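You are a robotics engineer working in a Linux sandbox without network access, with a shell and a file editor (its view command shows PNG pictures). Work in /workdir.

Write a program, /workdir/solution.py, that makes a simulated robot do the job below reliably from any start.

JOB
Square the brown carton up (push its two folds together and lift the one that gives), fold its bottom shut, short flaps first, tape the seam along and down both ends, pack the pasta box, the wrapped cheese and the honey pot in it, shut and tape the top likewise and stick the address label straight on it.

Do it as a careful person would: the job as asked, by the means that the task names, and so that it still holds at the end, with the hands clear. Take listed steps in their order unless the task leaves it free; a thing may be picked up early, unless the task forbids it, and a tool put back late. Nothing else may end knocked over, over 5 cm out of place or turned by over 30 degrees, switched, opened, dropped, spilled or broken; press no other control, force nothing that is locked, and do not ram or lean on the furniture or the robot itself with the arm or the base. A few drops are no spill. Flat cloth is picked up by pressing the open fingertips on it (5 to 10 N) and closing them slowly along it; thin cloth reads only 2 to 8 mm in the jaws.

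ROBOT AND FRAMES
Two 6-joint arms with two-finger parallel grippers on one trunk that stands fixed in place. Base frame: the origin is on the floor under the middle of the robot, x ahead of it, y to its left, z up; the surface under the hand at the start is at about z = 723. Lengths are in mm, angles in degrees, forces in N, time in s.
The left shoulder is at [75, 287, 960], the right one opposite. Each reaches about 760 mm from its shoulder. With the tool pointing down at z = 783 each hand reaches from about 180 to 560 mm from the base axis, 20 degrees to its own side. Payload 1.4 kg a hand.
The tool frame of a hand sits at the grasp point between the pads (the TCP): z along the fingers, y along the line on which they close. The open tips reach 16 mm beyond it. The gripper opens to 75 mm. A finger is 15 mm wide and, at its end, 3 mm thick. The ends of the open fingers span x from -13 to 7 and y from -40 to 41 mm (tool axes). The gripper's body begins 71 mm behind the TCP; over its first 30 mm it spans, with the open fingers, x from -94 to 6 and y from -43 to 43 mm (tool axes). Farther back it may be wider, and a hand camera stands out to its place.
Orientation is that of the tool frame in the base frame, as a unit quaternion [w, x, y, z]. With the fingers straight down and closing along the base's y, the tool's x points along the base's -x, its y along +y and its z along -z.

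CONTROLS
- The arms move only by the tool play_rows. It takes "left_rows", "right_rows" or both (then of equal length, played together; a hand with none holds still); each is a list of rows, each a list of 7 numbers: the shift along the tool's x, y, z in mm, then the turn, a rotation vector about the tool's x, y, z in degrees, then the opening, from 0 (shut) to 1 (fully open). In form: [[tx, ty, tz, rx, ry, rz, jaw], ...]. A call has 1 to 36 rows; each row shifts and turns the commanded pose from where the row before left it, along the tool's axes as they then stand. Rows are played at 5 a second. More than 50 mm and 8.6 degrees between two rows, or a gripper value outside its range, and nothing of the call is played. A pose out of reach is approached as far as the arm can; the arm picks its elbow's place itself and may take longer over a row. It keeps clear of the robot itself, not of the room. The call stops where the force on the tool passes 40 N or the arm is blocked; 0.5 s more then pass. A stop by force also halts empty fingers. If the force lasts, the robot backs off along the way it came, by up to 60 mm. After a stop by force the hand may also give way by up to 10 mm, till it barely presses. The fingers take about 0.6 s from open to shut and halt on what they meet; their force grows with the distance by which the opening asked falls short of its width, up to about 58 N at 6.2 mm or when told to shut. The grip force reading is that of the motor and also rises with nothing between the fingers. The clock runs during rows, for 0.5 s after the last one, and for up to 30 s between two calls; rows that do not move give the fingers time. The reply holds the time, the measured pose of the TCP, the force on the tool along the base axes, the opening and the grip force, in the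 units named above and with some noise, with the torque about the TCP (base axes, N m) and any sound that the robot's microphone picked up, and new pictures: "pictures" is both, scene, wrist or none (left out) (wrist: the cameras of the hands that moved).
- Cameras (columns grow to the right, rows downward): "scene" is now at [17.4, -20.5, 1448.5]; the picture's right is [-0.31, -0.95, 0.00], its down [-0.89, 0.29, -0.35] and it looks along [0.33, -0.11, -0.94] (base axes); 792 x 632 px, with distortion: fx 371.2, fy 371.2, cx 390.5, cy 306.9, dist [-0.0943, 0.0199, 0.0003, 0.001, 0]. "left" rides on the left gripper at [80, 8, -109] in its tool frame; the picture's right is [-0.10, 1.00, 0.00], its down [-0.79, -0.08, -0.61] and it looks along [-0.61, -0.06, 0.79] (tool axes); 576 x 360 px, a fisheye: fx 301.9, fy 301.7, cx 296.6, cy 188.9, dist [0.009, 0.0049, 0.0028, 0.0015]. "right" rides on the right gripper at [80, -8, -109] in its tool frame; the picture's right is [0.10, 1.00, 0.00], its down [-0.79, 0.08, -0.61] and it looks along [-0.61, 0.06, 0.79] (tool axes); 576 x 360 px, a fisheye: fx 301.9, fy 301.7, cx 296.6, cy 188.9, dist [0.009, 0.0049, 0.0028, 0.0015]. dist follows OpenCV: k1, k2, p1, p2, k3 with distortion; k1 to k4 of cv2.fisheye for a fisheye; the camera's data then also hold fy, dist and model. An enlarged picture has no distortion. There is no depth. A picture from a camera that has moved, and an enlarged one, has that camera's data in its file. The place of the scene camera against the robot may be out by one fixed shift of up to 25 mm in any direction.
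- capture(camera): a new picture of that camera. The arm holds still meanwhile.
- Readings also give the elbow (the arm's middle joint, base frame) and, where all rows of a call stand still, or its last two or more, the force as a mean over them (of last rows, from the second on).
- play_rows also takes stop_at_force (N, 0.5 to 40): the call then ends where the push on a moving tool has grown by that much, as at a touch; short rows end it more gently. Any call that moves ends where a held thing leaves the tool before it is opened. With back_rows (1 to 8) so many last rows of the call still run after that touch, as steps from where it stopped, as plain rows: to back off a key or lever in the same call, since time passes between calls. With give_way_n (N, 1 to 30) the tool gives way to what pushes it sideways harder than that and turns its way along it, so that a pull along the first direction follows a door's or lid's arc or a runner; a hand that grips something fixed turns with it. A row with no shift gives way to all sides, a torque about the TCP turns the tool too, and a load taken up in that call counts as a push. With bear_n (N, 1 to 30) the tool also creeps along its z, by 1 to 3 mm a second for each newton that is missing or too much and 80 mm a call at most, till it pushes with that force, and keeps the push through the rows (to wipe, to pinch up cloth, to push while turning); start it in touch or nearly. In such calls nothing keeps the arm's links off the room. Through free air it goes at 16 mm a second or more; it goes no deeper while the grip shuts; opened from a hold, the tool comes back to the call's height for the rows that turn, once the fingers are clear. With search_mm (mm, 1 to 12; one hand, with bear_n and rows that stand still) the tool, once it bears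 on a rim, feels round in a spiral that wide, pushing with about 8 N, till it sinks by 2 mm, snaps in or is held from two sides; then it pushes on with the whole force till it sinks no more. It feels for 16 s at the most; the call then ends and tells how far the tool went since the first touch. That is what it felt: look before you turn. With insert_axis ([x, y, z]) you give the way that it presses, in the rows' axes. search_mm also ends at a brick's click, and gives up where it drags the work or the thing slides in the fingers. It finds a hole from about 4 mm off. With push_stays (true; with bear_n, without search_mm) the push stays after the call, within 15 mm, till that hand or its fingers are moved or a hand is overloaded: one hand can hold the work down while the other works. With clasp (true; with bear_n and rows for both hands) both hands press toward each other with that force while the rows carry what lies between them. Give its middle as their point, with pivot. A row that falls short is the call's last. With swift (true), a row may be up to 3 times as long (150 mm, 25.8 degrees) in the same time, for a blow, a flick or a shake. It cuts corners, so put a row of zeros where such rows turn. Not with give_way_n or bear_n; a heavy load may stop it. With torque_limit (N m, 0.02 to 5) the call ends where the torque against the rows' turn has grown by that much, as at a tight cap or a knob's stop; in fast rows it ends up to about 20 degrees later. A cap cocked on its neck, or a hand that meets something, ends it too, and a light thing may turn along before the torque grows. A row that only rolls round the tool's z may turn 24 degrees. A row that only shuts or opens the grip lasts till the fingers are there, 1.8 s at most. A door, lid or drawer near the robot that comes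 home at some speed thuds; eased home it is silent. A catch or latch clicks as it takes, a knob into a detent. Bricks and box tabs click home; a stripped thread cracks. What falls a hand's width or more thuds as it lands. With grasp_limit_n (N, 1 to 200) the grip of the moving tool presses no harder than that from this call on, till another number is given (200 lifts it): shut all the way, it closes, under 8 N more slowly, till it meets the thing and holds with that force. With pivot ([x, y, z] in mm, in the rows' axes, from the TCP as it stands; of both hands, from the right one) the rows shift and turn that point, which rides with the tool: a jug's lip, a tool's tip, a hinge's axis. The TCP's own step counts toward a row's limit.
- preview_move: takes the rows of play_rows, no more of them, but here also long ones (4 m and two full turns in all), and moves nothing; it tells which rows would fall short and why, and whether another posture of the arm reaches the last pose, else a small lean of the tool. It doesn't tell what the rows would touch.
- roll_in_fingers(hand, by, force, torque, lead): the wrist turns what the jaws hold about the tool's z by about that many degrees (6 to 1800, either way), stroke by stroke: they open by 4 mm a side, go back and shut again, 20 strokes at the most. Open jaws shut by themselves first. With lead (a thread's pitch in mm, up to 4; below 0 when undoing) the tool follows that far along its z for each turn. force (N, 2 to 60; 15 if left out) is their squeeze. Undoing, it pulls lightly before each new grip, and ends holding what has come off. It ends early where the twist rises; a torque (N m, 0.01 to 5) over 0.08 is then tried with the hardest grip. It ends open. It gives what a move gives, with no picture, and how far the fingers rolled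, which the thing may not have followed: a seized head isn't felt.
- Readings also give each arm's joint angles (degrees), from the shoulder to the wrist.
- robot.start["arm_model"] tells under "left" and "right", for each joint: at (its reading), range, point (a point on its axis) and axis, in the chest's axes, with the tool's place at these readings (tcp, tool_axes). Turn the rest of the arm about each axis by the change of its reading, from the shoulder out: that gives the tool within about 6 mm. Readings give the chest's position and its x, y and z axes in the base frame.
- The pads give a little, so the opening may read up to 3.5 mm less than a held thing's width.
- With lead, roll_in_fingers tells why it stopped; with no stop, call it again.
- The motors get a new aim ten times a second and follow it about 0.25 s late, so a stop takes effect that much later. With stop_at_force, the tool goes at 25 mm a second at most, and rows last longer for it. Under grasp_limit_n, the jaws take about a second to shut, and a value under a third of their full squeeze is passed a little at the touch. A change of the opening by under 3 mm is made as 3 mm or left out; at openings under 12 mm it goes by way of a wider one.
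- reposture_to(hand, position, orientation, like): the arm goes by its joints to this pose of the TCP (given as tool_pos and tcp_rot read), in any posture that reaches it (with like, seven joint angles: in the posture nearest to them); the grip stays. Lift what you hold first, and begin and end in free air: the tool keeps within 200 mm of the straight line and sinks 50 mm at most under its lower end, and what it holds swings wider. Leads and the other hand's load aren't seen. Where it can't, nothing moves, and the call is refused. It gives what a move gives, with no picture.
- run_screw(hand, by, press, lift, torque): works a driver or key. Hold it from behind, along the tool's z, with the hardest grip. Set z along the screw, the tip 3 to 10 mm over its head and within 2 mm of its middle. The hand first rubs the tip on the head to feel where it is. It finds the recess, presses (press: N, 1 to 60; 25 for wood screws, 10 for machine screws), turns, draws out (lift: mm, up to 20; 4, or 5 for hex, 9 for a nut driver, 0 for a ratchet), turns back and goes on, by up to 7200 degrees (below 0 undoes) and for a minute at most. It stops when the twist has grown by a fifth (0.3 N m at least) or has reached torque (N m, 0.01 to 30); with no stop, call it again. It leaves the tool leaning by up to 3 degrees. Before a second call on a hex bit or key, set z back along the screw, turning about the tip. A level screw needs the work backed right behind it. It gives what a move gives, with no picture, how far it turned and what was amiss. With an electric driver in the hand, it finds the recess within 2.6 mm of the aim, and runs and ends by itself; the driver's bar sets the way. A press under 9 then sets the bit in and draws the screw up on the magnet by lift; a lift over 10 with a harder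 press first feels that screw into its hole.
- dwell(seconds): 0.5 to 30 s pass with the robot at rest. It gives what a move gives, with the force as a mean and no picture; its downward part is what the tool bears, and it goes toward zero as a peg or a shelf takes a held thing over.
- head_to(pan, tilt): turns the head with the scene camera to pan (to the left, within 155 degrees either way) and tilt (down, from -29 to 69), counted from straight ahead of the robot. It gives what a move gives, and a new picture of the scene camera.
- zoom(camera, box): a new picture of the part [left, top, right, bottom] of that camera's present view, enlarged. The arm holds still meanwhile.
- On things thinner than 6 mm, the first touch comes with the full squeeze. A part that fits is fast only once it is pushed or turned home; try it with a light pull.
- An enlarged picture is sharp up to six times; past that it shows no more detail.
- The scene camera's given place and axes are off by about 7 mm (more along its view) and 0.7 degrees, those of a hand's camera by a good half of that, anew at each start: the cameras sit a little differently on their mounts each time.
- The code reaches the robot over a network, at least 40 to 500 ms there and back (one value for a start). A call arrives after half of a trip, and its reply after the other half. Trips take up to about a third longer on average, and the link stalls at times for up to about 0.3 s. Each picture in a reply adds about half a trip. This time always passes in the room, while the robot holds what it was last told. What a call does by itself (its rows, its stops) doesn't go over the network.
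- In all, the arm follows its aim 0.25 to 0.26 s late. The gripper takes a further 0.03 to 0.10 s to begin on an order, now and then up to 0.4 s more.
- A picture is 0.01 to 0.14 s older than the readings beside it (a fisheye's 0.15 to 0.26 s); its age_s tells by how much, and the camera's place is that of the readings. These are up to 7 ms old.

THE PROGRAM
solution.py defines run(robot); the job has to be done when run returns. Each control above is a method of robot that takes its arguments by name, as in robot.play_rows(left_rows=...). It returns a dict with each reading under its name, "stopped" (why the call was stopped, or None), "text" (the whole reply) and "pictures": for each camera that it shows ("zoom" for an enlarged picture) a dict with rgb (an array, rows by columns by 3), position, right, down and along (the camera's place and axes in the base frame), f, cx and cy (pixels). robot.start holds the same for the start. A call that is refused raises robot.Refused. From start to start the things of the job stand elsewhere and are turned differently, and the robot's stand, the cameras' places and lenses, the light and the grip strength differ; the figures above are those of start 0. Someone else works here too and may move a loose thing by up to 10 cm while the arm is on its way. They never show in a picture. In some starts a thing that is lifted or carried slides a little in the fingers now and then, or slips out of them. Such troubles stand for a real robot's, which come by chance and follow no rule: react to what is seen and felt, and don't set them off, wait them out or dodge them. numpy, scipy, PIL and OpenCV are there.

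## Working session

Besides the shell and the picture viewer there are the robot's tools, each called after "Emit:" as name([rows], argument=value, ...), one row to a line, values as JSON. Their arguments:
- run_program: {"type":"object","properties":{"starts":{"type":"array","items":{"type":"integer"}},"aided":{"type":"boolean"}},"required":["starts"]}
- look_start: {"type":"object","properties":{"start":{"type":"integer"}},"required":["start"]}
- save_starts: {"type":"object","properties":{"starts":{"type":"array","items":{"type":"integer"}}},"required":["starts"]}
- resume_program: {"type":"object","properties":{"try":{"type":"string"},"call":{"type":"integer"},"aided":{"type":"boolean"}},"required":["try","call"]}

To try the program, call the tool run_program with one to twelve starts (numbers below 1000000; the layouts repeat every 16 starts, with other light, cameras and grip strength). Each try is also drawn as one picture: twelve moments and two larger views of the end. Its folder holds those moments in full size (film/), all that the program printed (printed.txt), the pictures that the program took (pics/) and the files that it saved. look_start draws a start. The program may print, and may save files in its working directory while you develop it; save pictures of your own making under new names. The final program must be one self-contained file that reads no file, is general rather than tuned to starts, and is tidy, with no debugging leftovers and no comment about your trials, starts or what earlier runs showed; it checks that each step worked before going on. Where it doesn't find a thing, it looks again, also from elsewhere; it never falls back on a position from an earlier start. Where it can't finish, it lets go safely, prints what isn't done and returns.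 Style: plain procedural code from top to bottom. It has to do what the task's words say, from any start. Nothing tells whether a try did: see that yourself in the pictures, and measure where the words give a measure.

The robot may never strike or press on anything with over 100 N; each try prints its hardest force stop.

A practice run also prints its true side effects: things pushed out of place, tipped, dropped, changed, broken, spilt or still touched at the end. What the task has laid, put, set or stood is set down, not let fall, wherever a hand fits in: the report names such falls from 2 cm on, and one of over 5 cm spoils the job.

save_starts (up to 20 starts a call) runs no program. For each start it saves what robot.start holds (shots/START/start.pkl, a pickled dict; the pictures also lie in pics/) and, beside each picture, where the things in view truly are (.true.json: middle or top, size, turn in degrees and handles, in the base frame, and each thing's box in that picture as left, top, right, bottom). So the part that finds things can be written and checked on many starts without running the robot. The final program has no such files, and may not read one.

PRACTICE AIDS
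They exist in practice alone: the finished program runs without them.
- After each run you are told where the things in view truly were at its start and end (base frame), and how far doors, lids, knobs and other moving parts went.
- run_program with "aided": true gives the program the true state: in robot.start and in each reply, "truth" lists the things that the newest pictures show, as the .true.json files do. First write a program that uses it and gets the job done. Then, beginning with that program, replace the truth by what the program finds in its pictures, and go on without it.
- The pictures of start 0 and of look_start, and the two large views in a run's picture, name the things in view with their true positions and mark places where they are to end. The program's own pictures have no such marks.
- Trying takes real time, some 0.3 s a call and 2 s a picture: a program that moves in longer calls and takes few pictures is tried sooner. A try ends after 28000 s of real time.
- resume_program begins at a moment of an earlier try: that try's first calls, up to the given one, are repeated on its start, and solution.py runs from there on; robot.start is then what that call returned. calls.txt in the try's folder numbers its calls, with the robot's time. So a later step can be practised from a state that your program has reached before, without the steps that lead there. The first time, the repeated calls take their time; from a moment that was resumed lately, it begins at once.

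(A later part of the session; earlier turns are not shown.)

```bash
cd /workdir && cat src/c_seeing.py src/d_calibrate.py
```

```text
# ---------------------------------------------------------------- pictures

def picture_from(data, hand=None):
    """A picture with its camera set where it truly is, its slopes, and the parts of the robot in its way."""
    eye, axes = vec(*data["position"]), np.column_stack([data["right"], data["down"], data["along"]])
    light = np.log(cv2.GaussianBlur(data["rgb"].astype(np.float32), (0, 0), 1.1) + 12)
    channels = np.dstack([light.mean(2), 2.5 * (light[..., 0] - light[..., 1]), 2 * (light[..., 1] - light[..., 2])])
    balls = {h: body_balls(h, read_joints(h), read_gap(h), loaded=False) for h in SIDE}
    picture = {"light": light, "slopes": [cv2.Sobel(channels, cv2.CV_32F, 1 - k, k, scale=1 / 8) for k in (0, 1)],
               "size": vec(*light.shape[1::-1]), "focal": vec(data["f"], data.get("fy", data["f"])),
               "centre": vec(data["cx"], data["cy"]), "dist": data.get("dist"), "fisheye": data.get("model") == "fisheye"}
    if hand is None:
        picture.update(eye=WORLD["scene"][0] @ eye + WORLD["scene"][1], axes=WORLD["scene"][0] @ axes)
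    else:
        place, tool = read_pose(hand)
        picture.update(hand=hand, joints=read_joints(hand), mount=(tool.T @ (eye - place), tool.T @ axes))
        picture["eye"], picture["axes"] = hand_camera(picture, ARM[hand]["errors"])
        balls[hand] = balls[hand][3:]
    return {**picture, "robot": np.vstack(list(balls.values()))}


def hand_camera(picture, errors):
    """Place and axes of a hand's camera; the last six errors are those of its mount."""
    place, tool = true_pose(picture["hand"], picture["joints"], errors)
    return place + tool @ (picture["mount"][0] + errors[11:14]), tool @ turn(errors[14:17]) @ picture["mount"][1]


def project(picture, points):
    seen = (points - picture["eye"]) @ picture["axes"]
    flat, k = seen[..., :2], picture["dist"]
    if picture["fisheye"]:
        radius = norm(flat)[..., None] + 1e-9
        angle = np.arctan2(radius, seen[..., 2:])
        flat = flat / radius * angle * np.polyval([*k[::-1], 1], angle ** 2)
    else:
        flat = flat / np.maximum(seen[..., 2:], 1)
        if k is not None and len(k):
            flat = flat * np.polyval([k[1], k[0], 1], (flat ** 2).sum(-1, keepdims=True))
    return picture["centre"] + picture["focal"] * flat


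def scene_picture(place, half):
    """An enlarged picture from the scene camera that reaches `half` mm to either side of a place."""
    whole = WORLD["view"]
    reach = np.minimum(half * whole["focal"][0] / ((place - whole["eye"]) @ whole["axes"][:, 2]), whole["size"] / 2 - 1)
    middle = np.clip(project(whole, place), reach, whole["size"] - reach)
    box = [int(v) for v in (*(middle - reach), *(middle + reach))]
    return picture_from(call("zoom", camera="scene", box=box)["pictures"]["zoom"])


def hand_picture(hand):
    return picture_from(call("capture", camera=hand)["pictures"][hand], hand)


def in_view(picture, points, solids):
    """Which points are in the picture, and behind neither the solids nor the robot."""
    pixels, rays = project(picture, points), points - picture["eye"]
    seen = (pixels > 3).all(1) & (pixels < picture["size"] - 4).all(1) & (rays @ picture["axes"][:, 2] > 10)
    for middle, axes, half in solids:
        start, step, half = (picture["eye"] - middle) @ axes, rays @ axes + 1e-9, np.maximum(half - 0.8, 0.05)
        a, b = (-half - start) / step, (half - start) / step
        enter, leave = np.minimum(a, b).max(1), np.maximum(a, b).min(1)
        seen &= (enter >= leave) | (enter > 1 - 2 / norm(rays)) | (leave < 0)
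    to_balls, length = picture["robot"][:, :3] - picture["eye"], norm(rays)[:, None]
    along = rays / length @ to_balls.T
    nearest = np.clip(along, 0, length)
    return seen & ((to_balls ** 2).sum(1) - 2 * nearest * along + nearest ** 2 > (picture["robot"][:, 3] + 3) ** 2).all(1)


def normals_in(picture, points, tangents):
    """The pixels of edge points, and the edges' normals there."""
    pixels = project(picture, points)
    run = project(picture, points + tangents) - pixels
    return pixels, run[:, ::-1] * (1, -1) / (norm(run)[:, None] + 1e-9)


def clearness(slope):
    slope = np.maximum(slope, 0)
    return slope ** 2 / (slope ** 2 + 0.02 ** 2)


def edge_peaks(picture, pixels, normals, reach, count):
    """Offsets (px) and clearness of the clearest edges along the normals through the pixels."""
    steps, tangents = np.arange(-reach - 1, reach + 2), normals[:, ::-1] * (-1, 1)
    spots = pixels[:, None] + normals[:, None] * steps[:, None]
    gx, gy = (np.mean([cv2.remap(slope, (spots + side * tangents[:, None]).astype(np.float32), None, cv2.INTER_LINEAR)
                       for side in (-3, 0, 3)], 0) for slope in picture["slopes"])
    across, along = (norm(gx * d[:, 0, None, None] + gy * d[:, 1, None, None]) for d in (normals, tangents))
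    before, here, after = across[:, :-2], across[:, 1:-1], across[:, 2:]
    height = np.where((here > before) & (here >= after), here - 1.5 * along[:, 1:-1], 0)
    offset = np.clip(steps[1:-1] + 0.5 * (before - after) / np.minimum(before - 2 * here + after, -1e-9), -reach, reach)
    best = np.argsort(-height, 1)[:, :count]
    return np.take_along_axis(offset, best, 1), clearness(np.take_along_axis(height, best, 1))


def fit(picture, model, guess, spread, tries=150):
    """Finds the values, within about `spread` of the guess, that lay a model's edges on those in the picture.

    model(values) gives edge points, their tangents and the solids that may hide them. The result holds
    the values, their covariance, the count of points in view and the share of these that met an edge.
    """
    dice, eye = np.random.default_rng(0), np.eye(len(guess))
    found = np.zeros(len(guess))
    for stage, (widest, starts) in enumerate(((70, tries), (25, tries // 2), (6, 8), (4, 8))):
        values = guess + found * spread
        points, tangents, solids = model(values)
        seen = in_view(picture, points, solids)
        if seen.sum() < 8:
            return {"values": values, "covariance": np.diag(spread ** 2), "count": 0, "share": 0.0}
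        pixels, normals = normals_in(picture, points[seen], tangents[seen])
        gain = np.column_stack([((project(picture, model(values + 0.01 * spread * e)[0][seen]) - pixels) * normals).sum(1)
                                for e in eye]) / 0.01
        reach = int(np.clip(2.2 * np.percentile(norm(gain), 75), 4, widest))
        offsets, clear = edge_peaks(picture, pixels, normals, reach, 7 if stage < 2 else 3)
        squares = (gain[:, :, None] * gain[:, None, :]).reshape(len(gain), -1)
        trials = dice.normal(size=(starts, len(guess)))
        trials *= (1, dice.random(trials.shape) < 0.3, 0.05, 0.03)[stage]
        trials[0] = 0
        for blur in ((7, 7, 5, 5, 3.5, 3.5, 2.5, 2.5, 1.8, 1.8), (4, 3, 2.5, 2.5, 1.8, 1.8), (2.5, 1.8, 1.3, 1.3, 1.3))[min(stage, 2)]:
            weights = clear * np.exp(-0.5 * ((offsets - (trials @ gain.T)[..., None]) / blur) ** 2)
            targets, weights = offsets[np.arange(len(gain)), weights.argmax(2)], weights.max(2)
            best = (weights.sum(1) - ((trials + found) ** 2).sum(1)).argmax()
            firmness = (weights @ squares).reshape(-1, *eye.shape) / blur ** 2 + 2 * eye
            trials = np.linalg.solve(firmness, ((weights * targets) @ gain / blur ** 2 - 2 * found)[..., None])[..., 0]
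        found = found + trials[best]
    return {"values": guess + found * spread, "covariance": np.linalg.inv(firmness[best]) * np.outer(spread, spread),
            "count": int(seen.sum()), "share": float(weights[best].mean())}


def edge_maps(picture, slack):
    """For eight directions, how clear an edge runs that way within `slack` pixels of each pixel."""
    gx, gy = picture["slopes"]
    xx, xy, yy = (cv2.blur((a * b).sum(2), (3, 3)) for a, b in ((gx, gx), (gx, gy), (gy, gy)))
    maps = []
    for angle in np.arange(8) * 22.5:
        across = np.maximum(xx * cos(angle) ** 2 + xy * sin(2 * angle) + yy * sin(angle) ** 2, 0)
        clear = clearness(np.sqrt(across) - 2.5 * np.sqrt(np.maximum(xx + yy - across, 0))).astype(np.float32)
        maps.append(cv2.GaussianBlur(cv2.dilate(clear, np.ones((slack + 1,) * 2)), (0, 0), 0.4 * slack + 0.3))
    return np.array(maps)


def direction_of(normals):
    return np.round(heading(normals.T) / 22.5).astype(int) % 8


def pixel_values(picture, layers, layer, points):
    """The values of the given layers at the points' pixels; NaN outside the picture."""
    pixels = project(picture, points) + 0.5
    inside = ((pixels > 0) & (pixels < picture["size"])).all(-1)
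    pixels = (pixels * inside[..., None]).astype(int)
    return np.where(inside, layers[layer, pixels[..., 1], pixels[..., 0]], np.nan)


def mean_seen(values, unseen):
    return np.nan_to_num(values, nan=unseen).mean(-1)


def colour_contrast(picture, colour, inside, outside):
    """How far, from 0 to 1, the points inside have more of a colour than those outside."""
    layer = (picture["light"] @ colour)[None]
    more = pixel_values(picture, layer, 0, inside) - pixel_values(picture, layer, 0, outside)
    return mean_seen(np.clip(more, -0.5, 1), 0)


def search(picture, model, middle, reach, yaws, step, paint=None, count=4):
    """The places and turns, within `reach` of the middle, at which a model suits the picture best.

    model(x, y, yaw) gives edges as for fit, and paint(x, y, yaw) what colour_contrast takes.
    """
    xs, ys = (np.arange(-(r // step), r // step + 1) * step for r in np.broadcast_to(reach, 2))
    shifts = np.array([(x, y, 0) for x in xs for y in ys], float)[:, None]
    maps = edge_maps(picture, int(step * picture["focal"][0] / norm(vec(*middle[:2], MAT_Z) - picture["eye"])) + 1)
    scores = []
    for yaw in yaws:
        points, tangents, solids = model(*middle[:2], yaw)
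        seen = in_view({**picture, "robot": picture["robot"][:0], "centre": picture["centre"] + 5e3,
                        "size": picture["size"] + 1e4}, points, solids)
        points, tangents = points[seen], tangents[seen]
        direction = direction_of(normals_in(picture, points, tangents)[1])
        scores.append(mean_seen(pixel_values(picture, maps, direction, points + shifts), 0.1))
        if paint:
            colour, inside, outside = paint(*middle[:2], yaw)
            scores[-1] += 0.4 * colour_contrast(picture, colour, inside + shifts, outside + shifts)
    scores, spots = np.array(scores), []
    for _ in range(count):
        k, i = np.unravel_index(scores.argmax(), scores.shape)
        spots.append(vec(*(middle[:2] + shifts[i, 0, :2]), yaws[k]))
        scores[np.ix_(np.abs(np.array(yaws) - yaws[k]) < 12, norm(shifts[:, 0] - shifts[i, 0]) < 3.5 * step)] = -9
    return spots


# ---------------------------------------------------------------- shapes

def lines(ends, spacing=9):
    """Points and tangents spread along lines."""
    points, tangents = [], []
    for a, b in np.array(ends, float):
        count = max(1, round(norm(b - a) / spacing))
        points += [a + (b - a) * (k + 0.5) / count for k in range(count)]
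        tangents += [unit(b - a)] * count
    return np.array(points), np.array(tangents)


def rectangle(a, b, z, x=0):
    corners = [(x - a, -b, z), (x + a, -b, z), (x + a, b, z), (x - a, b, z)]
    return list(zip(corners, corners[1:] + corners[:1]))


def circle(x, y, z, radius, count=24):
    corners = [(x + radius * cos(a), y + radius * sin(a), z) for a in np.arange(count) * 360 / count]
    return list(zip(corners, corners[1:] + corners[:1]))


def post(x, y, low, high, radius):
    """Solids that together come close to an upright cylinder."""
    return [(vec(x, y, (low + high) / 2), turn(Z * a), vec(0.96 * radius, 0.28 * radius, (high - low) / 2)) for a in range(0, 180, 30)]


def cuboid(a, b, height):
    return rectangle(a, b, 0) + rectangle(a, b, height) + [((x, y, 0), (x, y, height)) for x in (-a, a) for y in (-b, b)]


def shape(edges, solids, colour, inside, outside, spacing=9):
    return {"edges": lines(edges, spacing), "solids": solids, "colour": vec(*colour),
            "inside": np.array(inside, float), "outside": np.array(outside, float)}


def ring(a, b, z, x=0, y=0):
    """Twelve points round a rectangle."""
    return [(x + a * i, y + b * j, z) for i in (-1, -0.33, 0.33, 1) for j in (-1, -0.33, 0.33, 1) if max(abs(i), abs(j)) == 1]


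def flat_carton_edges():
    edges = [((-50, -202, 10), (50, -202, 10)), ((-50, 202, 5), (50, 202, 5))]
    for s in (-1, 1):
        edges += [((s * 133.3, -197, 13), (s * 133.3, 37, 13)), ((s * 129.3, 44, 12), (s * 129.3, 198, 7.5)),
                  ((s * 53, -198, 13), (s * 130, -198, 13)), ((s * 50, 199, 7), (s * 126, 199, 7)),
                  ((s * 55, 37, 13), (s * 130, 37, 13)), ((s * 52, 43, 12), (s * 126, 43, 12))]
    return edges


ROLL, ROLLER, ROLLER_RADIUS = vec(129, 27, 29), vec(235, -34, 29), 12.0
SHAPES = {
    "mat": shape(rectangle(175, 225, 0), [], (-4, 4, 0), ring(165, 215, 0), ring(185, 235, 0), 10),
    "flat carton": shape(flat_carton_edges(), [block((-137, -208, -2), (137, 208, 5))], (4, -4, 0),
                         ring(120, 190, 12), ring(145, 215, 0), 10),
    "pasta box": shape(cuboid(55, 26, 60), [block((-55, -26, 0), (55, 26, 60))], (-1.3, 0, 1.3),
                       ring(44, 17, 60), ring(85, 65, 30), 6),
    "wrapped cheese": shape(rectangle(33, 18, 40) + rectangle(48.5, 23.5, 38.5), [block((-47, -22, 0), (47, 22, 38))],
                            (1.7, -1.7, 0), ring(24, 13, 40), ring(42, 21.5, 40), 6),
    "honey pot": shape(circle(0, 0, 63, 25) + circle(0, 0, 53, 25) + circle(0, 0, 2, 25), post(0, 0, 0, 63, 25),
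                       (1, 1, -2), ring(13, 13, 63)[::2] + ring(13, 13, 25)[::2], ring(55, 55, 30), 6),
    "tape gun": shape(circle(*ROLL[:2], 56, 37.5) + circle(*ROLL[:2], 56, 54) + circle(*ROLL[:2], 59, 14.5, 10)
                      + circle(*ROLLER[:2], 56, ROLLER_RADIUS, 10)
                      + [((-58, y, z), (60, y, z)) for y, z in ((-10, 43), (9.3, 15))],
                      [block((-61, -9, 16), (65, 9, 42)), block((200, -44, 3), (246, -5, 54))] + post(*ROLL[:2], 0, 55, 54),
                      (2.5, -2.5, 0), ring(19, 19, 55, *ROLL[:2])[::2] + ring(50, 4, 44)[::2],
                      ring(50, 50, 55, *ROLL[:2])[::2] + ring(70, 45, 29)[::2]),
    "label": shape(rectangle(57, 38, 75) + rectangle(59, 60, 74, 26)[:3],
                   [block((-33, -60, 0), (85, 60, 73)), block((-57, -38, 72), (-30, 38, 74))], (0.4, 0.4, 0.4), ring(36, 34, 75, 17), ring(45, 50, 75, 27), 7),
    "stuck label": shape(rectangle(57, 38, 0), [], (0, 0, 1.8), ring(52, 34, 0), ring(66, 43, 0), 6),
}


def placed(name, place, axes):
    """The edge points, tangents and solids of a thing at a pose."""
    points, tangents = SHAPES[name]["edges"]
    solids = [(place + axes @ middle, axes @ own, half) for middle, own, half in SHAPES[name]["solids"]]
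    return place + points @ axes.T, tangents @ axes.T, solids


def painted(name, place, axes):
    return SHAPES[name]["colour"], *(place + SHAPES[name][part] @ axes.T for part in ("inside", "outside"))


def likeness(thing):
    return thing["share"] * min(1, thing["count"] / 30) + 0.5 * thing["colour"]


def locate(picture, name, middle, reach, yaws, step=5, floor=TABLE_Z, behind=()):
    """Looks for a thing that stands near the middle; gives its place, its turn and how well it fits."""
    def pose(x, y, yaw):
        return vec(x, y, floor), turn(Z * yaw)

    def model(*values):
        points, tangents, solids = placed(name, *pose(*values))
        return points, tangents, solids + list(behind)

    found = []
    for spot in search(picture, lambda *v: placed(name, *pose(*v)), middle, reach, yaws, step, lambda *v: painted(name, *pose(*v))):
        result = fit(picture, lambda v: model(*v), spot, vec(step, step, 4 if len(yaws) > 1 else 0.5), 40)
        place, axes = pose(*result["values"])
        found.append({"place": place, "axes": axes, "yaw": result["values"][2], "solids": placed(name, place, axes)[2],
                      "share": result["share"], "count": result["count"],
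                      "colour": float(colour_contrast(picture, *painted(name, place, axes)))})
    return max(found, key=likeness)


# ---------------------------------------------------------------- bringing cameras and arms to agree

# Expected size and spread of an arm's errors: joints, root shift, root tilt, camera shift, camera turn.
USUAL_ERRORS = vec(0, 0.7, 0, 0, 0, 0, 0, 0, -4, 0, -0.9, 0, 0, 0, 0, 0, 0)
ERROR_SPREAD = vec(1.2, 1.2, 1.5, 3, 3, 3, 7, 7, 7, 0.7, 0.7, 3.5, 3.5, 3.5, 0.4, 0.4, 0.4)
# Pitch, roll, spin and height of the fingertips for the pictures that an arm is measured by.
MEASURING_POSES = ((15, 0, 0, 900), (25, 30, -20, 960), (15, 50, 10, 930), (20, 45, -50, 880), (12, 25, -90, 930),
                   (0, 10, -60, 860), (30, 10, -70, 900), (0, -15, 0, 850), (-5, 20, 30, 890), (35, 0, 20, 850))


def bench_edges(mat, flat):
    """Edges of the mat and of the flat carton on it; each is given by x, y and yaw."""
    a, b = (placed(name, vec(x, y, MAT_Z), turn(Z * yaw)) for name, (x, y, yaw) in (("mat", mat), ("flat carton", flat)))
    return np.vstack([a[0], b[0]]), np.vstack([a[1], b[1]]), b[2]


def jolted(edges, about, values):
    """Edges shifted by the first three values and turned about a place by the other three."""
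    points, tangents, solids = edges
    axes = turn(values[3:])
    origin = about + values[:3] - axes @ about
    return origin + points @ axes.T, tangents @ axes.T, [(origin + axes @ m, axes @ a, half) for m, a, half in solids]


def shift_scene(about, values):
    axes, (old_axes, old_shift) = turn(values[3:]), WORLD["scene"]
    WORLD["scene"] = axes @ old_axes, about + values[:3] + axes @ (old_shift - about)


def find_bench():
    """Finds the mat and the flat carton; their known sizes give the scene camera's height and tilt."""
    for half in (480, 650):
        picture = scene_picture(vec(430, 0, MAT_Z), half)
        flat = locate(picture, "flat carton", vec(430, 0), half / 2.4, np.arange(-45, 46, 3), 7, MAT_Z)
        mat = locate(picture, "mat", vec(430, 0), half / 2.4, np.arange(-6, 7, 2), 7, MAT_Z, flat["solids"])
        about = mat["place"]
        picture = scene_picture((about + flat["place"]) / 2, 330)
        guess = vec(*about[:2], mat["yaw"], *flat["place"][:2], flat["yaw"], 0, 0, 0)
        result = fit(picture, lambda v: jolted(bench_edges(v[:3], v[3:6]), about, vec(0, 0, *v[6:], 0)),
                     guess, vec(4, 4, 0.7, 4, 4, 0.7, 12, 0.7, 0.7), 400)
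        if result["share"] > 0.55:
            values = result["values"]
            shift_scene(about, -vec(0, 0, *values[6:], 0))
            return values[:3], values[3:6]
    raise Trouble("the mat with the flat carton is not to be seen")


def measuring_pose(hand, camera, edges, pitch, roll, spin, height):
    """Of the safe places for a hand held thus, the one from which its camera sees most of the edges."""
    room, best, most = room_for(hand, JAW_SPAN), None, 40
    for x in range(260, 561, 50):
        for y in range(-40, 321, 60):
            point = way(vec(x, y * SIDE[hand], height), pointing(hand, pitch, roll, spin), JAW_SPAN)
            q = joints_at(hand, point)
            if room(q) > 30:
                eye, axes = hand_camera({**camera, "joints": q}, ARM[hand]["errors"])
                view = {**camera, "eye": eye, "axes": axes, "robot": body_balls(hand, q, JAW_SPAN)[3:]}
                worth = (in_view(view, edges[0], edges[2]) * np.minimum(1, 300 / norm(edges[0] - eye)) ** 2).sum()
                if worth > most:
                    best, most = point, worth
    return best


def sight(picture, errors, edges, spread, tries):
    """Where the edges seem to lie in a hand's picture, as a jolt about its fingertips."""
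    eye, axes = hand_camera(picture, errors)
    place, tool = true_pose(picture["hand"], picture["joints"], errors)
    about = place + tool @ TIP
    steep = (eye[2] - MAT_Z) / norm(edges[0] - eye) > 0.3
    near = edges[0][steep], edges[1][steep], edges[2]
    view = {**picture, "eye": eye, "axes": axes, "robot": carried(hand_balls(picture["hand"], JAW_SPAN)[3:], place, tool)}
    result = fit(view, lambda v: jolted(near, about, v), np.zeros(6), spread, tries)
    noise = 2 * result["covariance"] + np.diag([0.6 ** 2] * 3 + [0.15 ** 2] * 3)
    return {**result, "picture": picture, "eye": eye, "axes": axes, "about": about, "weigh": np.linalg.inv(np.linalg.cholesky(noise))}


def solve_errors(pictures, edges, middle):
    """Both arms' errors, and the jolt that takes the scene camera's frame to theirs; then the share of pictures that agree."""
    usual = np.r_[USUAL_ERRORS, USUAL_ERRORS, 0, 0, 0]
    spread = np.r_[ERROR_SPREAD, ERROR_SPREAD, 25, 25, 0.7]

    def split(values):
        return {"left": values[:17], "right": values[17:34]}, vec(*values[34:36], 0, 0, 0, values[36])

    def misses(values, sights, base):
        errors, jolt = split(values)
        more = jolt - base
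        for seen in sights:
            eye, axes = hand_camera(seen["picture"], errors[seen["picture"]["hand"]])
            back = seen["axes"] @ axes.T
            about = middle + jolt[:3] + turn(more[3:]) @ (seen["about"] - middle - base[:3])
            yield seen["weigh"] @ (np.r_[seen["eye"] + back @ (about - eye) - seen["about"],
                                         turn_of(back @ turn(more[3:]))] - seen["values"])

    def residuals(values, sights, base):
        softened = [miss / (1 + miss @ miss / 20) ** 0.4 for miss in misses(values, sights, base)]
        return np.concatenate([(values - usual) / spread] + softened)

    values = usual
    for leeway, tries in ((vec(17, 17, 8, 2.5, 2.5, 2.5), 500), (vec(4, 4, 3, 1, 1, 1), 100)):
        errors, base = split(values)
        sights = [sight(p, errors[p["hand"]], jolted(edges, middle, base), leeway, tries) for p in pictures]
        sights = [seen for seen in sights if seen["share"] > 0.5 and seen["count"] > 50]
        values = least_squares(residuals, values, x_scale=spread, max_nfev=25, args=(sights, base)).x
    agreeing = [seen["picture"]["hand"] for seen, miss in zip(sights, misses(values, sights, base)) if norm(miss) < 6]
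    return *split(values), min(agreeing.count(hand) for hand in SIDE)


def measure_arms():
    """Measures both arms against the mat and the flat carton, with the cameras on the hands; tells whether all agrees."""
    mat, flat = find_bench()
    WORLD["mat"], edges, pictures = vec(*mat[:2], MAT_Z), bench_edges(mat, flat), []
    for hand in SIDE:
        camera = hand_picture(hand)
        for pose in MEASURING_POSES:
            point = measuring_pose(hand, camera, edges, *pose)
            if point:
                travel(hand, point, rest=1.2)
                pictures.append(hand_picture(hand))
        park(hand)
    WORLD["flat"] = look_at_flat({"place": vec(*flat[:2], MAT_Z), "yaw": flat[2]})
    if norm(WORLD["flat"]["place"][:2] - flat[:2]) > 5:
        return False
    errors, jolt, agreeing = solve_errors(pictures, edges, WORLD["mat"])
    #D print('  cal', len(pictures), agreeing, WORLD['mat'] + jolt[:3], jolt[5], '\n  ', errors['left'], '\n  ', errors['right'])
    if agreeing < 5:
        return False
    shift_scene(WORLD["mat"], jolt)
    WORLD["mat"], WORLD["pan"] = WORLD["mat"] + jolt[:3], None
    WORLD["flat"]["place"] += jolt[:3]
    for hand in SIDE:
        q = joints_at(hand, aim(hand))
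        ARM[hand]["errors"] = errors[hand]
        ARM[hand]["aim"] = way_at(hand, q, JAW_SPAN)
    return True


def calibrate():
    park()
    turn_head(0)
    if not any(measure_arms() for _ in range(3)):
        raise Trouble("the hands' pictures do not agree")
    turn_head(0)
```

```bash
cd /workdir && cat src/e_carton.py src/f_look.py src/g_square.py
```

```text
# ---------------------------------------------------------------- the carton

LENGTH, WIDTH, HEIGHT, FLAP, BOARD, TAPE = 244.0, 164.0, 102.0, 80.5, 4.0, 48.0
FAR, NEAR, LEFT, RIGHT = range(4)


def carton_at(place, axes, upper=(0, 0, 0, 0), lower=(0, 0, 0, 0), shear=0.0):
    """A carton that rests on the mat. Its own x runs along the seam and its z along the tube.

    Flaps are listed as far, near (the short ones), left and right; 0 is upright and 90 shut.
    """
    carton = {"middle": vec(*place[:2], 0), "axes": axes, "shear": shear, "upper": vec(*upper), "lower": vec(*lower)}
    lowest = min(middle[2] - np.abs(own[2]) @ half for middle, own, half in boards(carton).values())
    carton["middle"][2] = MAT_Z - lowest
    return carton


def yaw_of(carton):
    """The heading of the seam; of a lying carton, that of the tube."""
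    return heading(carton["axes"][:, 0 if carton["axes"][2, 2] > 0.7 else 2])


def wall(carton, side):
    """A wall's middle, its inward normal, its direction and its half length."""
    along, across, _ = carton["axes"].T
    slant = sin(carton["shear"]) * along + cos(carton["shear"]) * across
    s = 1 if side in (FAR, LEFT) else -1
    if side in (FAR, NEAR):
        normal = cos(carton["shear"]) * along - sin(carton["shear"]) * across
        return carton["middle"] + s * LENGTH / 2 * along, -s * normal, slant, WIDTH / 2
    return carton["middle"] + s * WIDTH / 2 * slant, -s * across, along, LENGTH / 2


def hinge(carton, side, end=1):
    """The middle of a flap's crease; end is 1 for the upper flaps and -1 for the lower."""
    return wall(carton, side)[0] + end * carton["axes"][:, 2] * (HEIGHT / 2 - (4 if side in (FAR, NEAR) else 0))


def boards(carton):
    """The walls and flaps as solids, under (side, 0) and (side, end)."""
    solids, up = {}, carton["axes"][:, 2]
    for side in range(4):
        middle, inward, along, half = wall(carton, side)
        solids[side, 0] = middle, np.column_stack([up, along, inward]), vec(HEIGHT / 2 - (4 if side in (FAR, NEAR) else 0), half, BOARD / 2)
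        for end, angle in ((1, carton["upper"][side]), (-1, carton["lower"][side])):
            out, face = end * up * cos(angle) + inward * sin(angle), inward * cos(angle) - end * up * sin(angle)
            solids[side, end] = (hinge(carton, side, end) + out * FLAP / 2, np.column_stack([out, along, face]),
                                 vec(FLAP / 2, half - 5, BOARD / 2))
    return solids


# Edge points in a board's own axes, as parts of its half sizes, with the axis that each edge runs along.
FLAP_RIM = [(x, y, 0) for x in np.linspace(-0.7, 0.85, 7) for y in (-1, 1)]
FLAP_EDGES = {count: np.array(FLAP_RIM + [(1, y, 1) for y in np.linspace(-0.93, 0.93, count)]) for count in (15, 22)}
CREASE_EDGES = {count: np.array([(-1, y, 1) for y in np.linspace(-0.93, 0.93, count)]) for count in (15, 22)}
CORNER_EDGES = np.array([(x, y * 1.008, 0) for x in np.linspace(-0.85, 0.85, 9) for y in (-1, 1)])


def board_edges(solid, marks):
    middle, axes, half = solid
    return middle + (marks[:, :2] * half[:2]) @ axes[:, :2].T, axes.T[marks[:, 2].astype(int)]


def shut_edges(carton, end):
    """The outline of a shut top or bottom, and the edges of the tape on the top as far as it is laid."""
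    a, b, z = (LENGTH + BOARD) / 2, (WIDTH + BOARD) / 2, end * HEIGHT / 2
    edges = [((-a, s * b, z), (a, s * b, z)) for s in (-1, 1)] + [((s * a, -b, z - 3 * end), (s * a, b, z - 3 * end)) for s in (-1, 1)]
    if end == 1:
        edges += [((7 - a, s * 28, z + 2), (7 - a, s * 78, z + 2)) for s in (-1, 1)]
        edges += [((WORLD["laid"], s * TAPE / 2, z + 2.5), (a, s * TAPE / 2, z + 2.5)) for s in (-1, 1) if WORLD["laid"] < a]
    axes = np.column_stack([carton["axes"][:, 0], wall(carton, FAR)[2], carton["axes"][:, 2]])
    points, tangents = lines(edges, 10)
    return carton["middle"] + points @ axes.T, tangents @ axes.T


def carton_edges(carton, bent):
    """Edge points, tangents and solids of the carton. Only the creases listed as bent show as edges."""
    solids, shut = boards(carton), [end for end in (-1, 1) if ("shut", end) in bent]
    edges = [shut_edges(carton, end) for end in shut]
    for (side, end), solid in solids.items():
        count = 15 if side in (FAR, NEAR) else 22
        if end and end not in shut:
            edges += [board_edges(solid, FLAP_EDGES[count])] + [board_edges(solid, CREASE_EDGES[count])] * ((side, end) in bent)
        if not end and side in (LEFT, RIGHT):
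            edges.append(board_edges(solid, CORNER_EDGES))
    return np.vstack([e[0] for e in edges]), np.vstack([e[1] for e in edges]), list(solids.values())


def bent_creases(carton):
    ends = {1: carton["upper"], -1: carton["lower"]}
    return ([(side, end) for end in ends for side in range(4) if abs(ends[end][side]) > 25]
            + [("shut", end) for end in ends if ends[end].min() > 85])


def varied(carton, x, y, yaw=0, shear=0, upper=0):
    return carton_at(vec(x, y), turn(Z * yaw) @ carton["axes"], carton["upper"] + upper, carton["lower"], carton["shear"] + shear)


def best_flap_angle(picture, maps, carton, side, usual, leeway):
    """The angle at which an upper flap's edges are seen best."""
    marks, scores = FLAP_EDGES[15 if side in (FAR, NEAR) else 22], {}
    for angle in np.arange(usual - 2.5 * leeway, usual + 2.5 * leeway, 2.0):
        upper = carton["upper"].copy()
        upper[side] = angle
        solids = boards({**carton, "upper": upper})
        points, tangents = board_edges(solids[side, 1], marks)
        seen = in_view(picture, points, solids.values())
        clear = pixel_values(picture, maps, direction_of(normals_in(picture, points, tangents)[1]), points)
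        scores[angle] = (clear[seen] - 0.3).sum() - 0.7 * ((angle - usual) / leeway) ** 2
    return max(scores, key=scores.get)


def locate_carton(picture, guess, reach=30, swing=10, shear=0.3, flaps=4):
    """Fits the carton to a picture, from a guess; the other arguments tell how far that may be off."""
    flaps, bent, found = np.broadcast_to(flaps, 4) + 0.1, bent_creases(guess), []
    maps = edge_maps(picture, 2)
    yaws = np.arange(-(swing // 2.5), swing // 2.5 + 1) * 2.5
    for spot in search(picture, lambda *v: carton_edges(varied(guess, *v), bent), guess["middle"], reach, yaws, 5, count=2):
        values = vec(*spot, 0, 0, 0, 0, 0)
        for spread in (vec(5, 5, 2, shear, *np.minimum(flaps, 8)), vec(2, 2, 1, min(shear, 2), *np.minimum(flaps, 3))):
            result = fit(picture, lambda v: carton_edges(varied(guess, *v[:4], v[4:]), bent), values, spread, 60)
            values = result["values"]
            carton = varied(guess, *values[:4], values[4:])
            for side in np.flatnonzero((flaps > 5) & (spread[0] > 2)):
                carton["upper"][side] = best_flap_angle(picture, maps, carton, side, guess["upper"][side], flaps[side])
                values[4 + side] = carton["upper"][side] - guess["upper"][side]
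        found.append({**carton, "share": result["share"], "count": result["count"]})
    return max(found, key=lambda carton: carton["share"])


# ---------------------------------------------------------------- finding things

# Where a thing is looked for first, from the middle of the mat, how far round there, and at which turns.
ZONES = {"pasta box": (vec(-30, 420, 0), vec(290, 240), np.arange(-90, 90, 6)),
         "wrapped cheese": (vec(-30, 420, 0), vec(290, 240), np.arange(-90, 90, 6)),
         "label": (vec(170, 330, 0), vec(200, 200), np.arange(-44, 45, 4)),
         "honey pot": (vec(-50, -440, 0), vec(220, 200), np.zeros(1)),
         "tape gun": (vec(-90, -320, 0), vec(150, 150), np.arange(-45, 46, 3))}


def turn_head(pan):
    if WORLD["pan"] != pan:
        WORLD["pan"], WORLD["view"] = pan, picture_from(call("head_to", pan=pan, tilt=58)["pictures"]["scene"])


def locate_again(picture, name, thing, reach):
    turns = thing["yaw"] + np.arange(-6, 7, 3) if len(ZONES[name][2]) > 1 else [0]
    return locate(picture, name, thing["place"], reach, turns, 3, behind=boards(WORLD["carton"]).values() if WORLD["carton"] else ())


def close_picture(name, thing):
    points = placed(name, thing["place"], thing["axes"])[0]
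    middle = (points.min(0) + points.max(0)) / 2
    return scene_picture(middle, norm(points - middle).max() + 60)


def find_thing(name):
    """Finds a thing with the scene camera. If in doubt, it looks farther round, with the head turned."""
    offset, reach, yaws = ZONES[name]
    middle, found = WORLD["mat"] + offset, []
    park()
    for pan, more in ((0, 0), (round(heading(middle) / 2), 100), (round(heading(middle)), 40)):
        turn_head(pan)
        rough = locate(scene_picture(middle, reach.max() + more + 110), name, middle, reach + more, yaws, 6)
        found.append(locate_again(close_picture(name, rough), name, rough, 9))
        if likeness(found[-1]) > 0.8:
            break
    turn_head(0)
    thing = max(found, key=lambda one: likeness(one) + 0.1 * (one is found[0]))
    #D seen_thing(name, thing, len(found))
    if likeness(thing) < 0.55:
        raise Trouble(f"the {name} is not to be seen")
    WORLD["things"][name] = thing
    return thing


def confirmed(hand, name):
    """Looks at a thing with the camera of the hand over it; gives nothing if it has been moved meanwhile.

    That camera judges best where the thing lies to its right or left, so only this is taken over.
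    """
    thing, picture = WORLD["things"][name], hand_picture(hand)
    now = locate_again(picture, name, thing, 15)
    #D e = placed(name, now['place'], now['axes']); save(name, picture, e[0], e[2]); refresh(); seen_thing(name, now, 0); print('     shift', now['place'] - thing['place'])
    if likeness(now) > 0.48 and now["share"] > 0.4 and norm(now["place"] - thing["place"]) < 14:
        sideways = picture["axes"][:, 0] * (1, 1, 0)
        return {**thing, "place": thing["place"] + sideways * (sideways @ (now["place"] - thing["place"]))}


def survey():
    for name in ZONES:
        find_thing(name)


def look_at_flat(near):
    """The flat carton, looked for close to where it lay and, if it is not there, farther round."""
    for reach, swing, step in ((12, 6, 4), (130, 45, 7)):
        flat = locate(scene_picture(near["place"], 270 + reach), "flat carton", near["place"], reach,
                      near["yaw"] + np.arange(-swing, swing + 1, 3), step, MAT_Z)
        #D print('  flat', flat['place'][:2], flat['yaw'], '%.2f %.2f' % (flat['share'], flat['colour']), flat['count'])
        if flat["share"] > 0.55:
            return flat
    raise Trouble("the flat carton is not to be seen")


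def look_at_carton(guess=None, shear=2, flaps=5, or_else=()):
    """Parks the hands and finds the carton; shear and flaps tell how far the guess may be off in these."""
    guess = WORLD["carton"] = guess or WORLD["carton"]
    park()
    picture = scene_picture(guess["middle"], 290)
    near = locate_carton(picture, guess, 30, 10, shear, flaps)
    far = max((locate_carton(picture, one, 120, 25, shear, flaps) for one in (guess, *or_else)), key=lambda carton: carton["share"])
    carton = far if far["share"] > near["share"] + 0.04 else near
    #D seen_carton(picture, guess, carton, near, far, shear, flaps)
    if carton["share"] < 0.33:
        raise Trouble("the carton is not as it should be")
    WORLD["carton"] = carton
    return carton


def track_carton(guess):
    """Finds the carton close to a guess with the hands where they are; if they hide it, the guess stands."""
    now = locate_carton(scene_picture(guess["middle"], 290), guess, 20, 5, 0.3, 0)
    #D print('  track', '%.2f' % now['share'], now['count'], now['middle'] - guess['middle'], yaw_of(now) - yaw_of(guess), '|', now['middle'].round(), round(yaw_of(now)), true_carton())
    WORLD["carton"] = now if now["count"] > 60 and now["share"] > 0.4 else guess
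    return WORLD["carton"]


def has_moved(carton):
    """Whether the carton has left its place since it was found; the hands stay where they are."""
    now = locate_carton(scene_picture(carton["middle"], 290), carton, 5, 0, 0.3, 2)
    #D print('  still', '%.2f' % now['share'], now['count'], now['middle'] - carton['middle'])
    return now["count"] > 50 and (now["share"] < 0.6 * carton["share"] or norm(now["middle"] - carton["middle"]) > 9)
# ---------------------------------------------------------------- squaring the carton up

ANCHOR, HOOK = vec(7, 3, 16), vec(7, -JAW_SPAN / 2, 16)
# A stance is a hand's pitch, roll and spin.
STANCES = {"left": [vec(pitch, roll, spin) for spin in (0, -25, 25) for roll in (25, 15) for pitch in (10, 0, 20, 30, -10)],
           "right": [vec(pitch, 15, 0) for pitch in (10, 0, 20, 30)]}
CARRYING = {"yaw": -10, "left": vec(15, 22, 0), "right": vec(15, 15, 0)}


def hold_at(base, yaw, **more):
    """How the lying carton is held: the middle of the wall that it lies on, its heading, the hands' stances,
    and how far the right finger is above its usual height and down the wall from the fold."""
    return {**CARRYING, "base": base, "yaw": yaw, "up": 0, "deep": 0, **more}


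def lying_tube(hold, angle):
    """The carton on its side, opened by an angle."""
    axes = turn(Z * hold["yaw"]) @ np.column_stack([Y, Z, X])
    return carton_at(hold["base"] - axes[:, 0] * WIDTH / 2 * cos(angle), axes, shear=angle - 90)


def anchor_way(hold, squeeze=0, out=0, up=0):
    """The shut left fingers at the carton's left fold, planted on the mat unless they are up."""
    left = turn(Z * hold["yaw"]) @ Y
    push = -squeeze * left if up else -0.8 * squeeze * left - (5 + 0.3 * squeeze) * Z
    return way(hold["base"] + left * (126 + out) + Z * up, pointing("left", *hold["left"], hold["yaw"]), 0, ANCHOR, push)


def hook_way(hold, angle, squeeze=0, out=0, up=0):
    """The open right fingers astride the right fold, squeezing it toward the left one."""
    left = turn(Z * hold["yaw"]) @ Y
    tip = hold["base"] - 122 * left + 3.4 * Z + (160 - hold["deep"]) * (Z * sin(angle) - left * cos(angle))
    return way(tip - left * out + Z * (up + hold["up"]), pointing("right", *hold["right"], hold["yaw"]), JAW_SPAN, HOOK,
               squeeze * unit(hold["base"] + 122 * left - tip))


def flat_hold(flat, offset, **stances):
    return hold_at(flat["place"] + flat["axes"] @ vec(offset, 80, 0), flat["yaw"], **stances)


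def raised(hold, angle):
    """The right hand pitches ahead as it goes up."""
    return {**hold, "right": hold["right"] + X * angle / 10}


def fold_stance(hand, flat, offset):
    """The best stance for a hand at its fold of the flat carton, and how well that suits it."""
    def ways(hold):
        if hand == "left":
            return [anchor_way(hold, 20, out=4), anchor_way(hold, up=45)]
        return [hook_way(hold, 2, 20, out=8, up=-4), hook_way(hold, 27), hook_way(raised(hold, 80), 80)]
    return choose(STANCES[hand], lambda stance: ease(hand, ways(flat_hold(flat, offset, **{hand: stance})), surroundings()))


def shove_flat(flat, hand):
    """Pushes the flat carton by a flap's edge, away from what stands too close on a hand's side."""
    offset, _ = choose((-70, 70, -90, 90, -115, 115), lambda offset: fold_stance(hand, flat, offset)[1])
    hold = flat_hold(flat, offset, **{hand: fold_stance(hand, flat, offset)[0]})
    start = anchor_way(hold, out=3, up=3) if hand == "left" else hook_way(hold, 2, out=5, up=-5)
    inward = -SIDE[hand] * Y
    travel(hand, shifted(start, 60 * Z))
    move({hand: [shifted(start, 8 * Z)]}, mm=12)
    settle(hand)
    move({hand: [start, shifted(start, 50 * inward), shifted(start, 44 * inward + 10 * Z), shifted(start, 44 * inward + 90 * Z)]}, mm=9)
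    park(hand)


def reach_folds():
    """Brings the fingers over the two folds of the flat carton."""
    for _ in range(6):
        flat = WORLD["flat"] = look_at_flat(WORLD["flat"])
        offset, _ = choose((-10, -25, 10, -40, 25, 40), lambda offset: min(fold_stance(hand, flat, offset)[1] for hand in SIDE), 6)
        plans = {hand: fold_stance(hand, flat, offset) for hand in SIDE}
        tight = min(SIDE, key=lambda hand: plans[hand][1])
        #D print('  folds', offset, {h: (p[0], round(p[1])) for h, p in plans.items()})
        if plans[tight][1] < 3:
            park()
            shove_flat(flat, tight)
            continue
        hold = flat_hold(flat, offset, left=plans["left"][0], right=plans["right"][0])
        travel("left", anchor_way(hold, out=3, up=45), rest=0)
        travel("right", hook_way(hold, 2, out=8, up=40))
        if norm(look_at_flat(flat)["place"] - flat["place"]) < 5:
            return hold
    raise Trouble("the fingers find no room at the carton's folds")


def squeeze_folds(hold, angle, newtons, mm=8):
    """Pushes the folds together with the right one lifted to an angle; gives the span between the fingers."""
    move({"left": [anchor_way(hold, newtons)], "right": [hook_way(hold, angle, newtons)]}, mm=mm, rest=0.4)
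    #D tell('sq', hold['up'], angle, newtons, off('left'), off('right'), norm(where("left", ANCHOR) - where("right", HOOK)), force('right'))
    return norm(where("left", ANCHOR) - where("right", HOOK))


def crack_open(hold, heights):
    """Pushes the folds together and lifts the right one; tells whether the carton opens.

    It opens best when pushed at its upper layer, so the right finger starts high and goes lower while it slips over.
    """
    move({"left": [anchor_way(hold, out=3, up=7)]}, mm=10, rest=0.6)
    settle("left")
    for hold["up"] in heights:
        try:
            move({"left": [anchor_way(hold, out=2)] * 2, "right": [hook_way(hold, 2, out=8, up=up) for up in (10, 0)]}, mm=12, rest=0.6)
            settle("right", within=0.8)
            span = squeeze_folds(hold, 2, 7, 5)
            if span > 389 and span - squeeze_folds(hold, 2, 29) < 22:
                squeeze_folds(hold, 10, 29, 5)
                if 4 < span - squeeze_folds(hold, 27, 12) < 28:
                    return True
                squeeze_folds(hold, 8, 5)
        except Trouble:
            break
    move({"left": [anchor_way(hold, out=3, up=up) for up in (3, 45)], "right": [hook_way(hold, 2, out=8, up=up) for up in (15, 50)]}, mm=12)
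    return False


def tube_station():
    """Where the carton has room to be leant over and stood up."""
    def room(hold):
        points = carton_edges(lying_tube(hold, 140), [(side, end) for side in range(4) for end in (-1, 1)])[0]
        return gap_to_solids(np.column_stack([points, np.zeros(len(points))]), surroundings())
    return choose([hold_at(vec(x, y, MAT_Z), CARRYING["yaw"]) for y in range(0, -101, -20) for x in (465, 450)], room, 12)[0]


def carry_tube(hold):
    """Slides the carton, squeezed between the hands, to its station; gives the hold as the fingers find it there."""
    station = {**tube_station(), "up": hold["up"], "deep": hold["deep"]}
    steps = [{key: hold[key] + (station[key] - hold[key]) * t for key in hold} for t in np.linspace(0, 1, 5)]
    move({"left": [anchor_way(step, 9, up=10) for step in steps], "right": [hook_way(step, 80, 9) for step in steps]}, mm=9, deg=3, rest=0.6)
    anchor, hook = where("left", ANCHOR), where("right", HOOK)
    yaw = heading(anchor - hook) - 90
    #D tell('carried', station['base'], off('left'), off('right'), force('right'), yaw, norm((anchor - hook)[:2]))
    return {**station, "yaw": yaw, "base": vec(*anchor[:2], MAT_Z) - turn(Z * yaw) @ Y * 124}


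def lean_tube(hold, angle):
    """Leans the carton's walls past upright for a while, so that they spring back to square."""
    left = turn(Z * hold["yaw"]) @ Y

    def pressed(now):
        return {**hook_way(hold, now), "push": 12 * (left * cos(now) - Z * sin(now)) + 5 * (left * sin(now) + Z * cos(now))}

    move({"left": [anchor_way(hold, out=12, up=14)], "right": [pressed(82)]}, mm=8)
    move({"left": [aim("left", -110 * aim("left")["axes"][:, 2])]})
    WORLD["carton"] = lying_tube(hold, 85)
    park("left")
    #D tell('alone', off('right'), force('right'))
    move({"right": [pressed(now) for now in np.linspace(82, angle, 7)]}, mm=10)
    wait(14)
    #D tell('leant', angle, off('right'), force('right'))
    move({"right": [hook_way(hold, now, up=5) for now in np.linspace(angle, 85, 7)]}, mm=12)
    move({"right": [aim("right", 60 * Z)]})
    return look_at_carton(lying_tube(hold, 90), shear=8, flaps=3)


def take_tube(tube):
    """Takes the open carton between the hands again."""
    hold, angle = hold_at(vec(*wall(tube, RIGHT)[0][:2], MAT_Z), yaw_of(tube), deep=15), 90 + tube["shear"]
    travel("left", anchor_way(hold, out=14, up=45), rest=0)
    travel("right", hook_way(hold, angle, out=14, up=50))
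    move({"left": [anchor_way(hold, out=14, up=10), anchor_way(hold, 9, up=10)],
          "right": [hook_way(hold, angle, out=14, up=3), hook_way(hold, min(angle, 80), 9)]}, mm=9)
    return hold


def square_up():
    for highest in (0, -0.8, 3):
        hold = reach_folds()
        if crack_open(hold, highest - 1.5 * np.arange(6)):
            break
    else:
        raise Trouble("the carton does not open")
    steps = [(angle, np.interp(angle, (27, 80), (12, 9))) for angle in range(32, 81, 8)]
    move({"left": [anchor_way(hold, newtons) for _, newtons in steps],
          "right": [hook_way(raised(hold, angle), angle, newtons) for angle, newtons in steps]}, mm=10, rest=0.4)
    #D tell('open', off('left'), off('right'), force('right'))
    angle = 132
    tube = lean_tube(carry_tube(raised(hold, 80)), angle)
    for _ in range(3):
        if tube["shear"] > -4:
            return
        angle = min(angle - 1.2 * tube["shear"], 152)
        tube = lean_tube(carry_tube(take_tube(tube)), angle)
    if tube["shear"] < -8:
        raise Trouble("the carton does not stay square")
```

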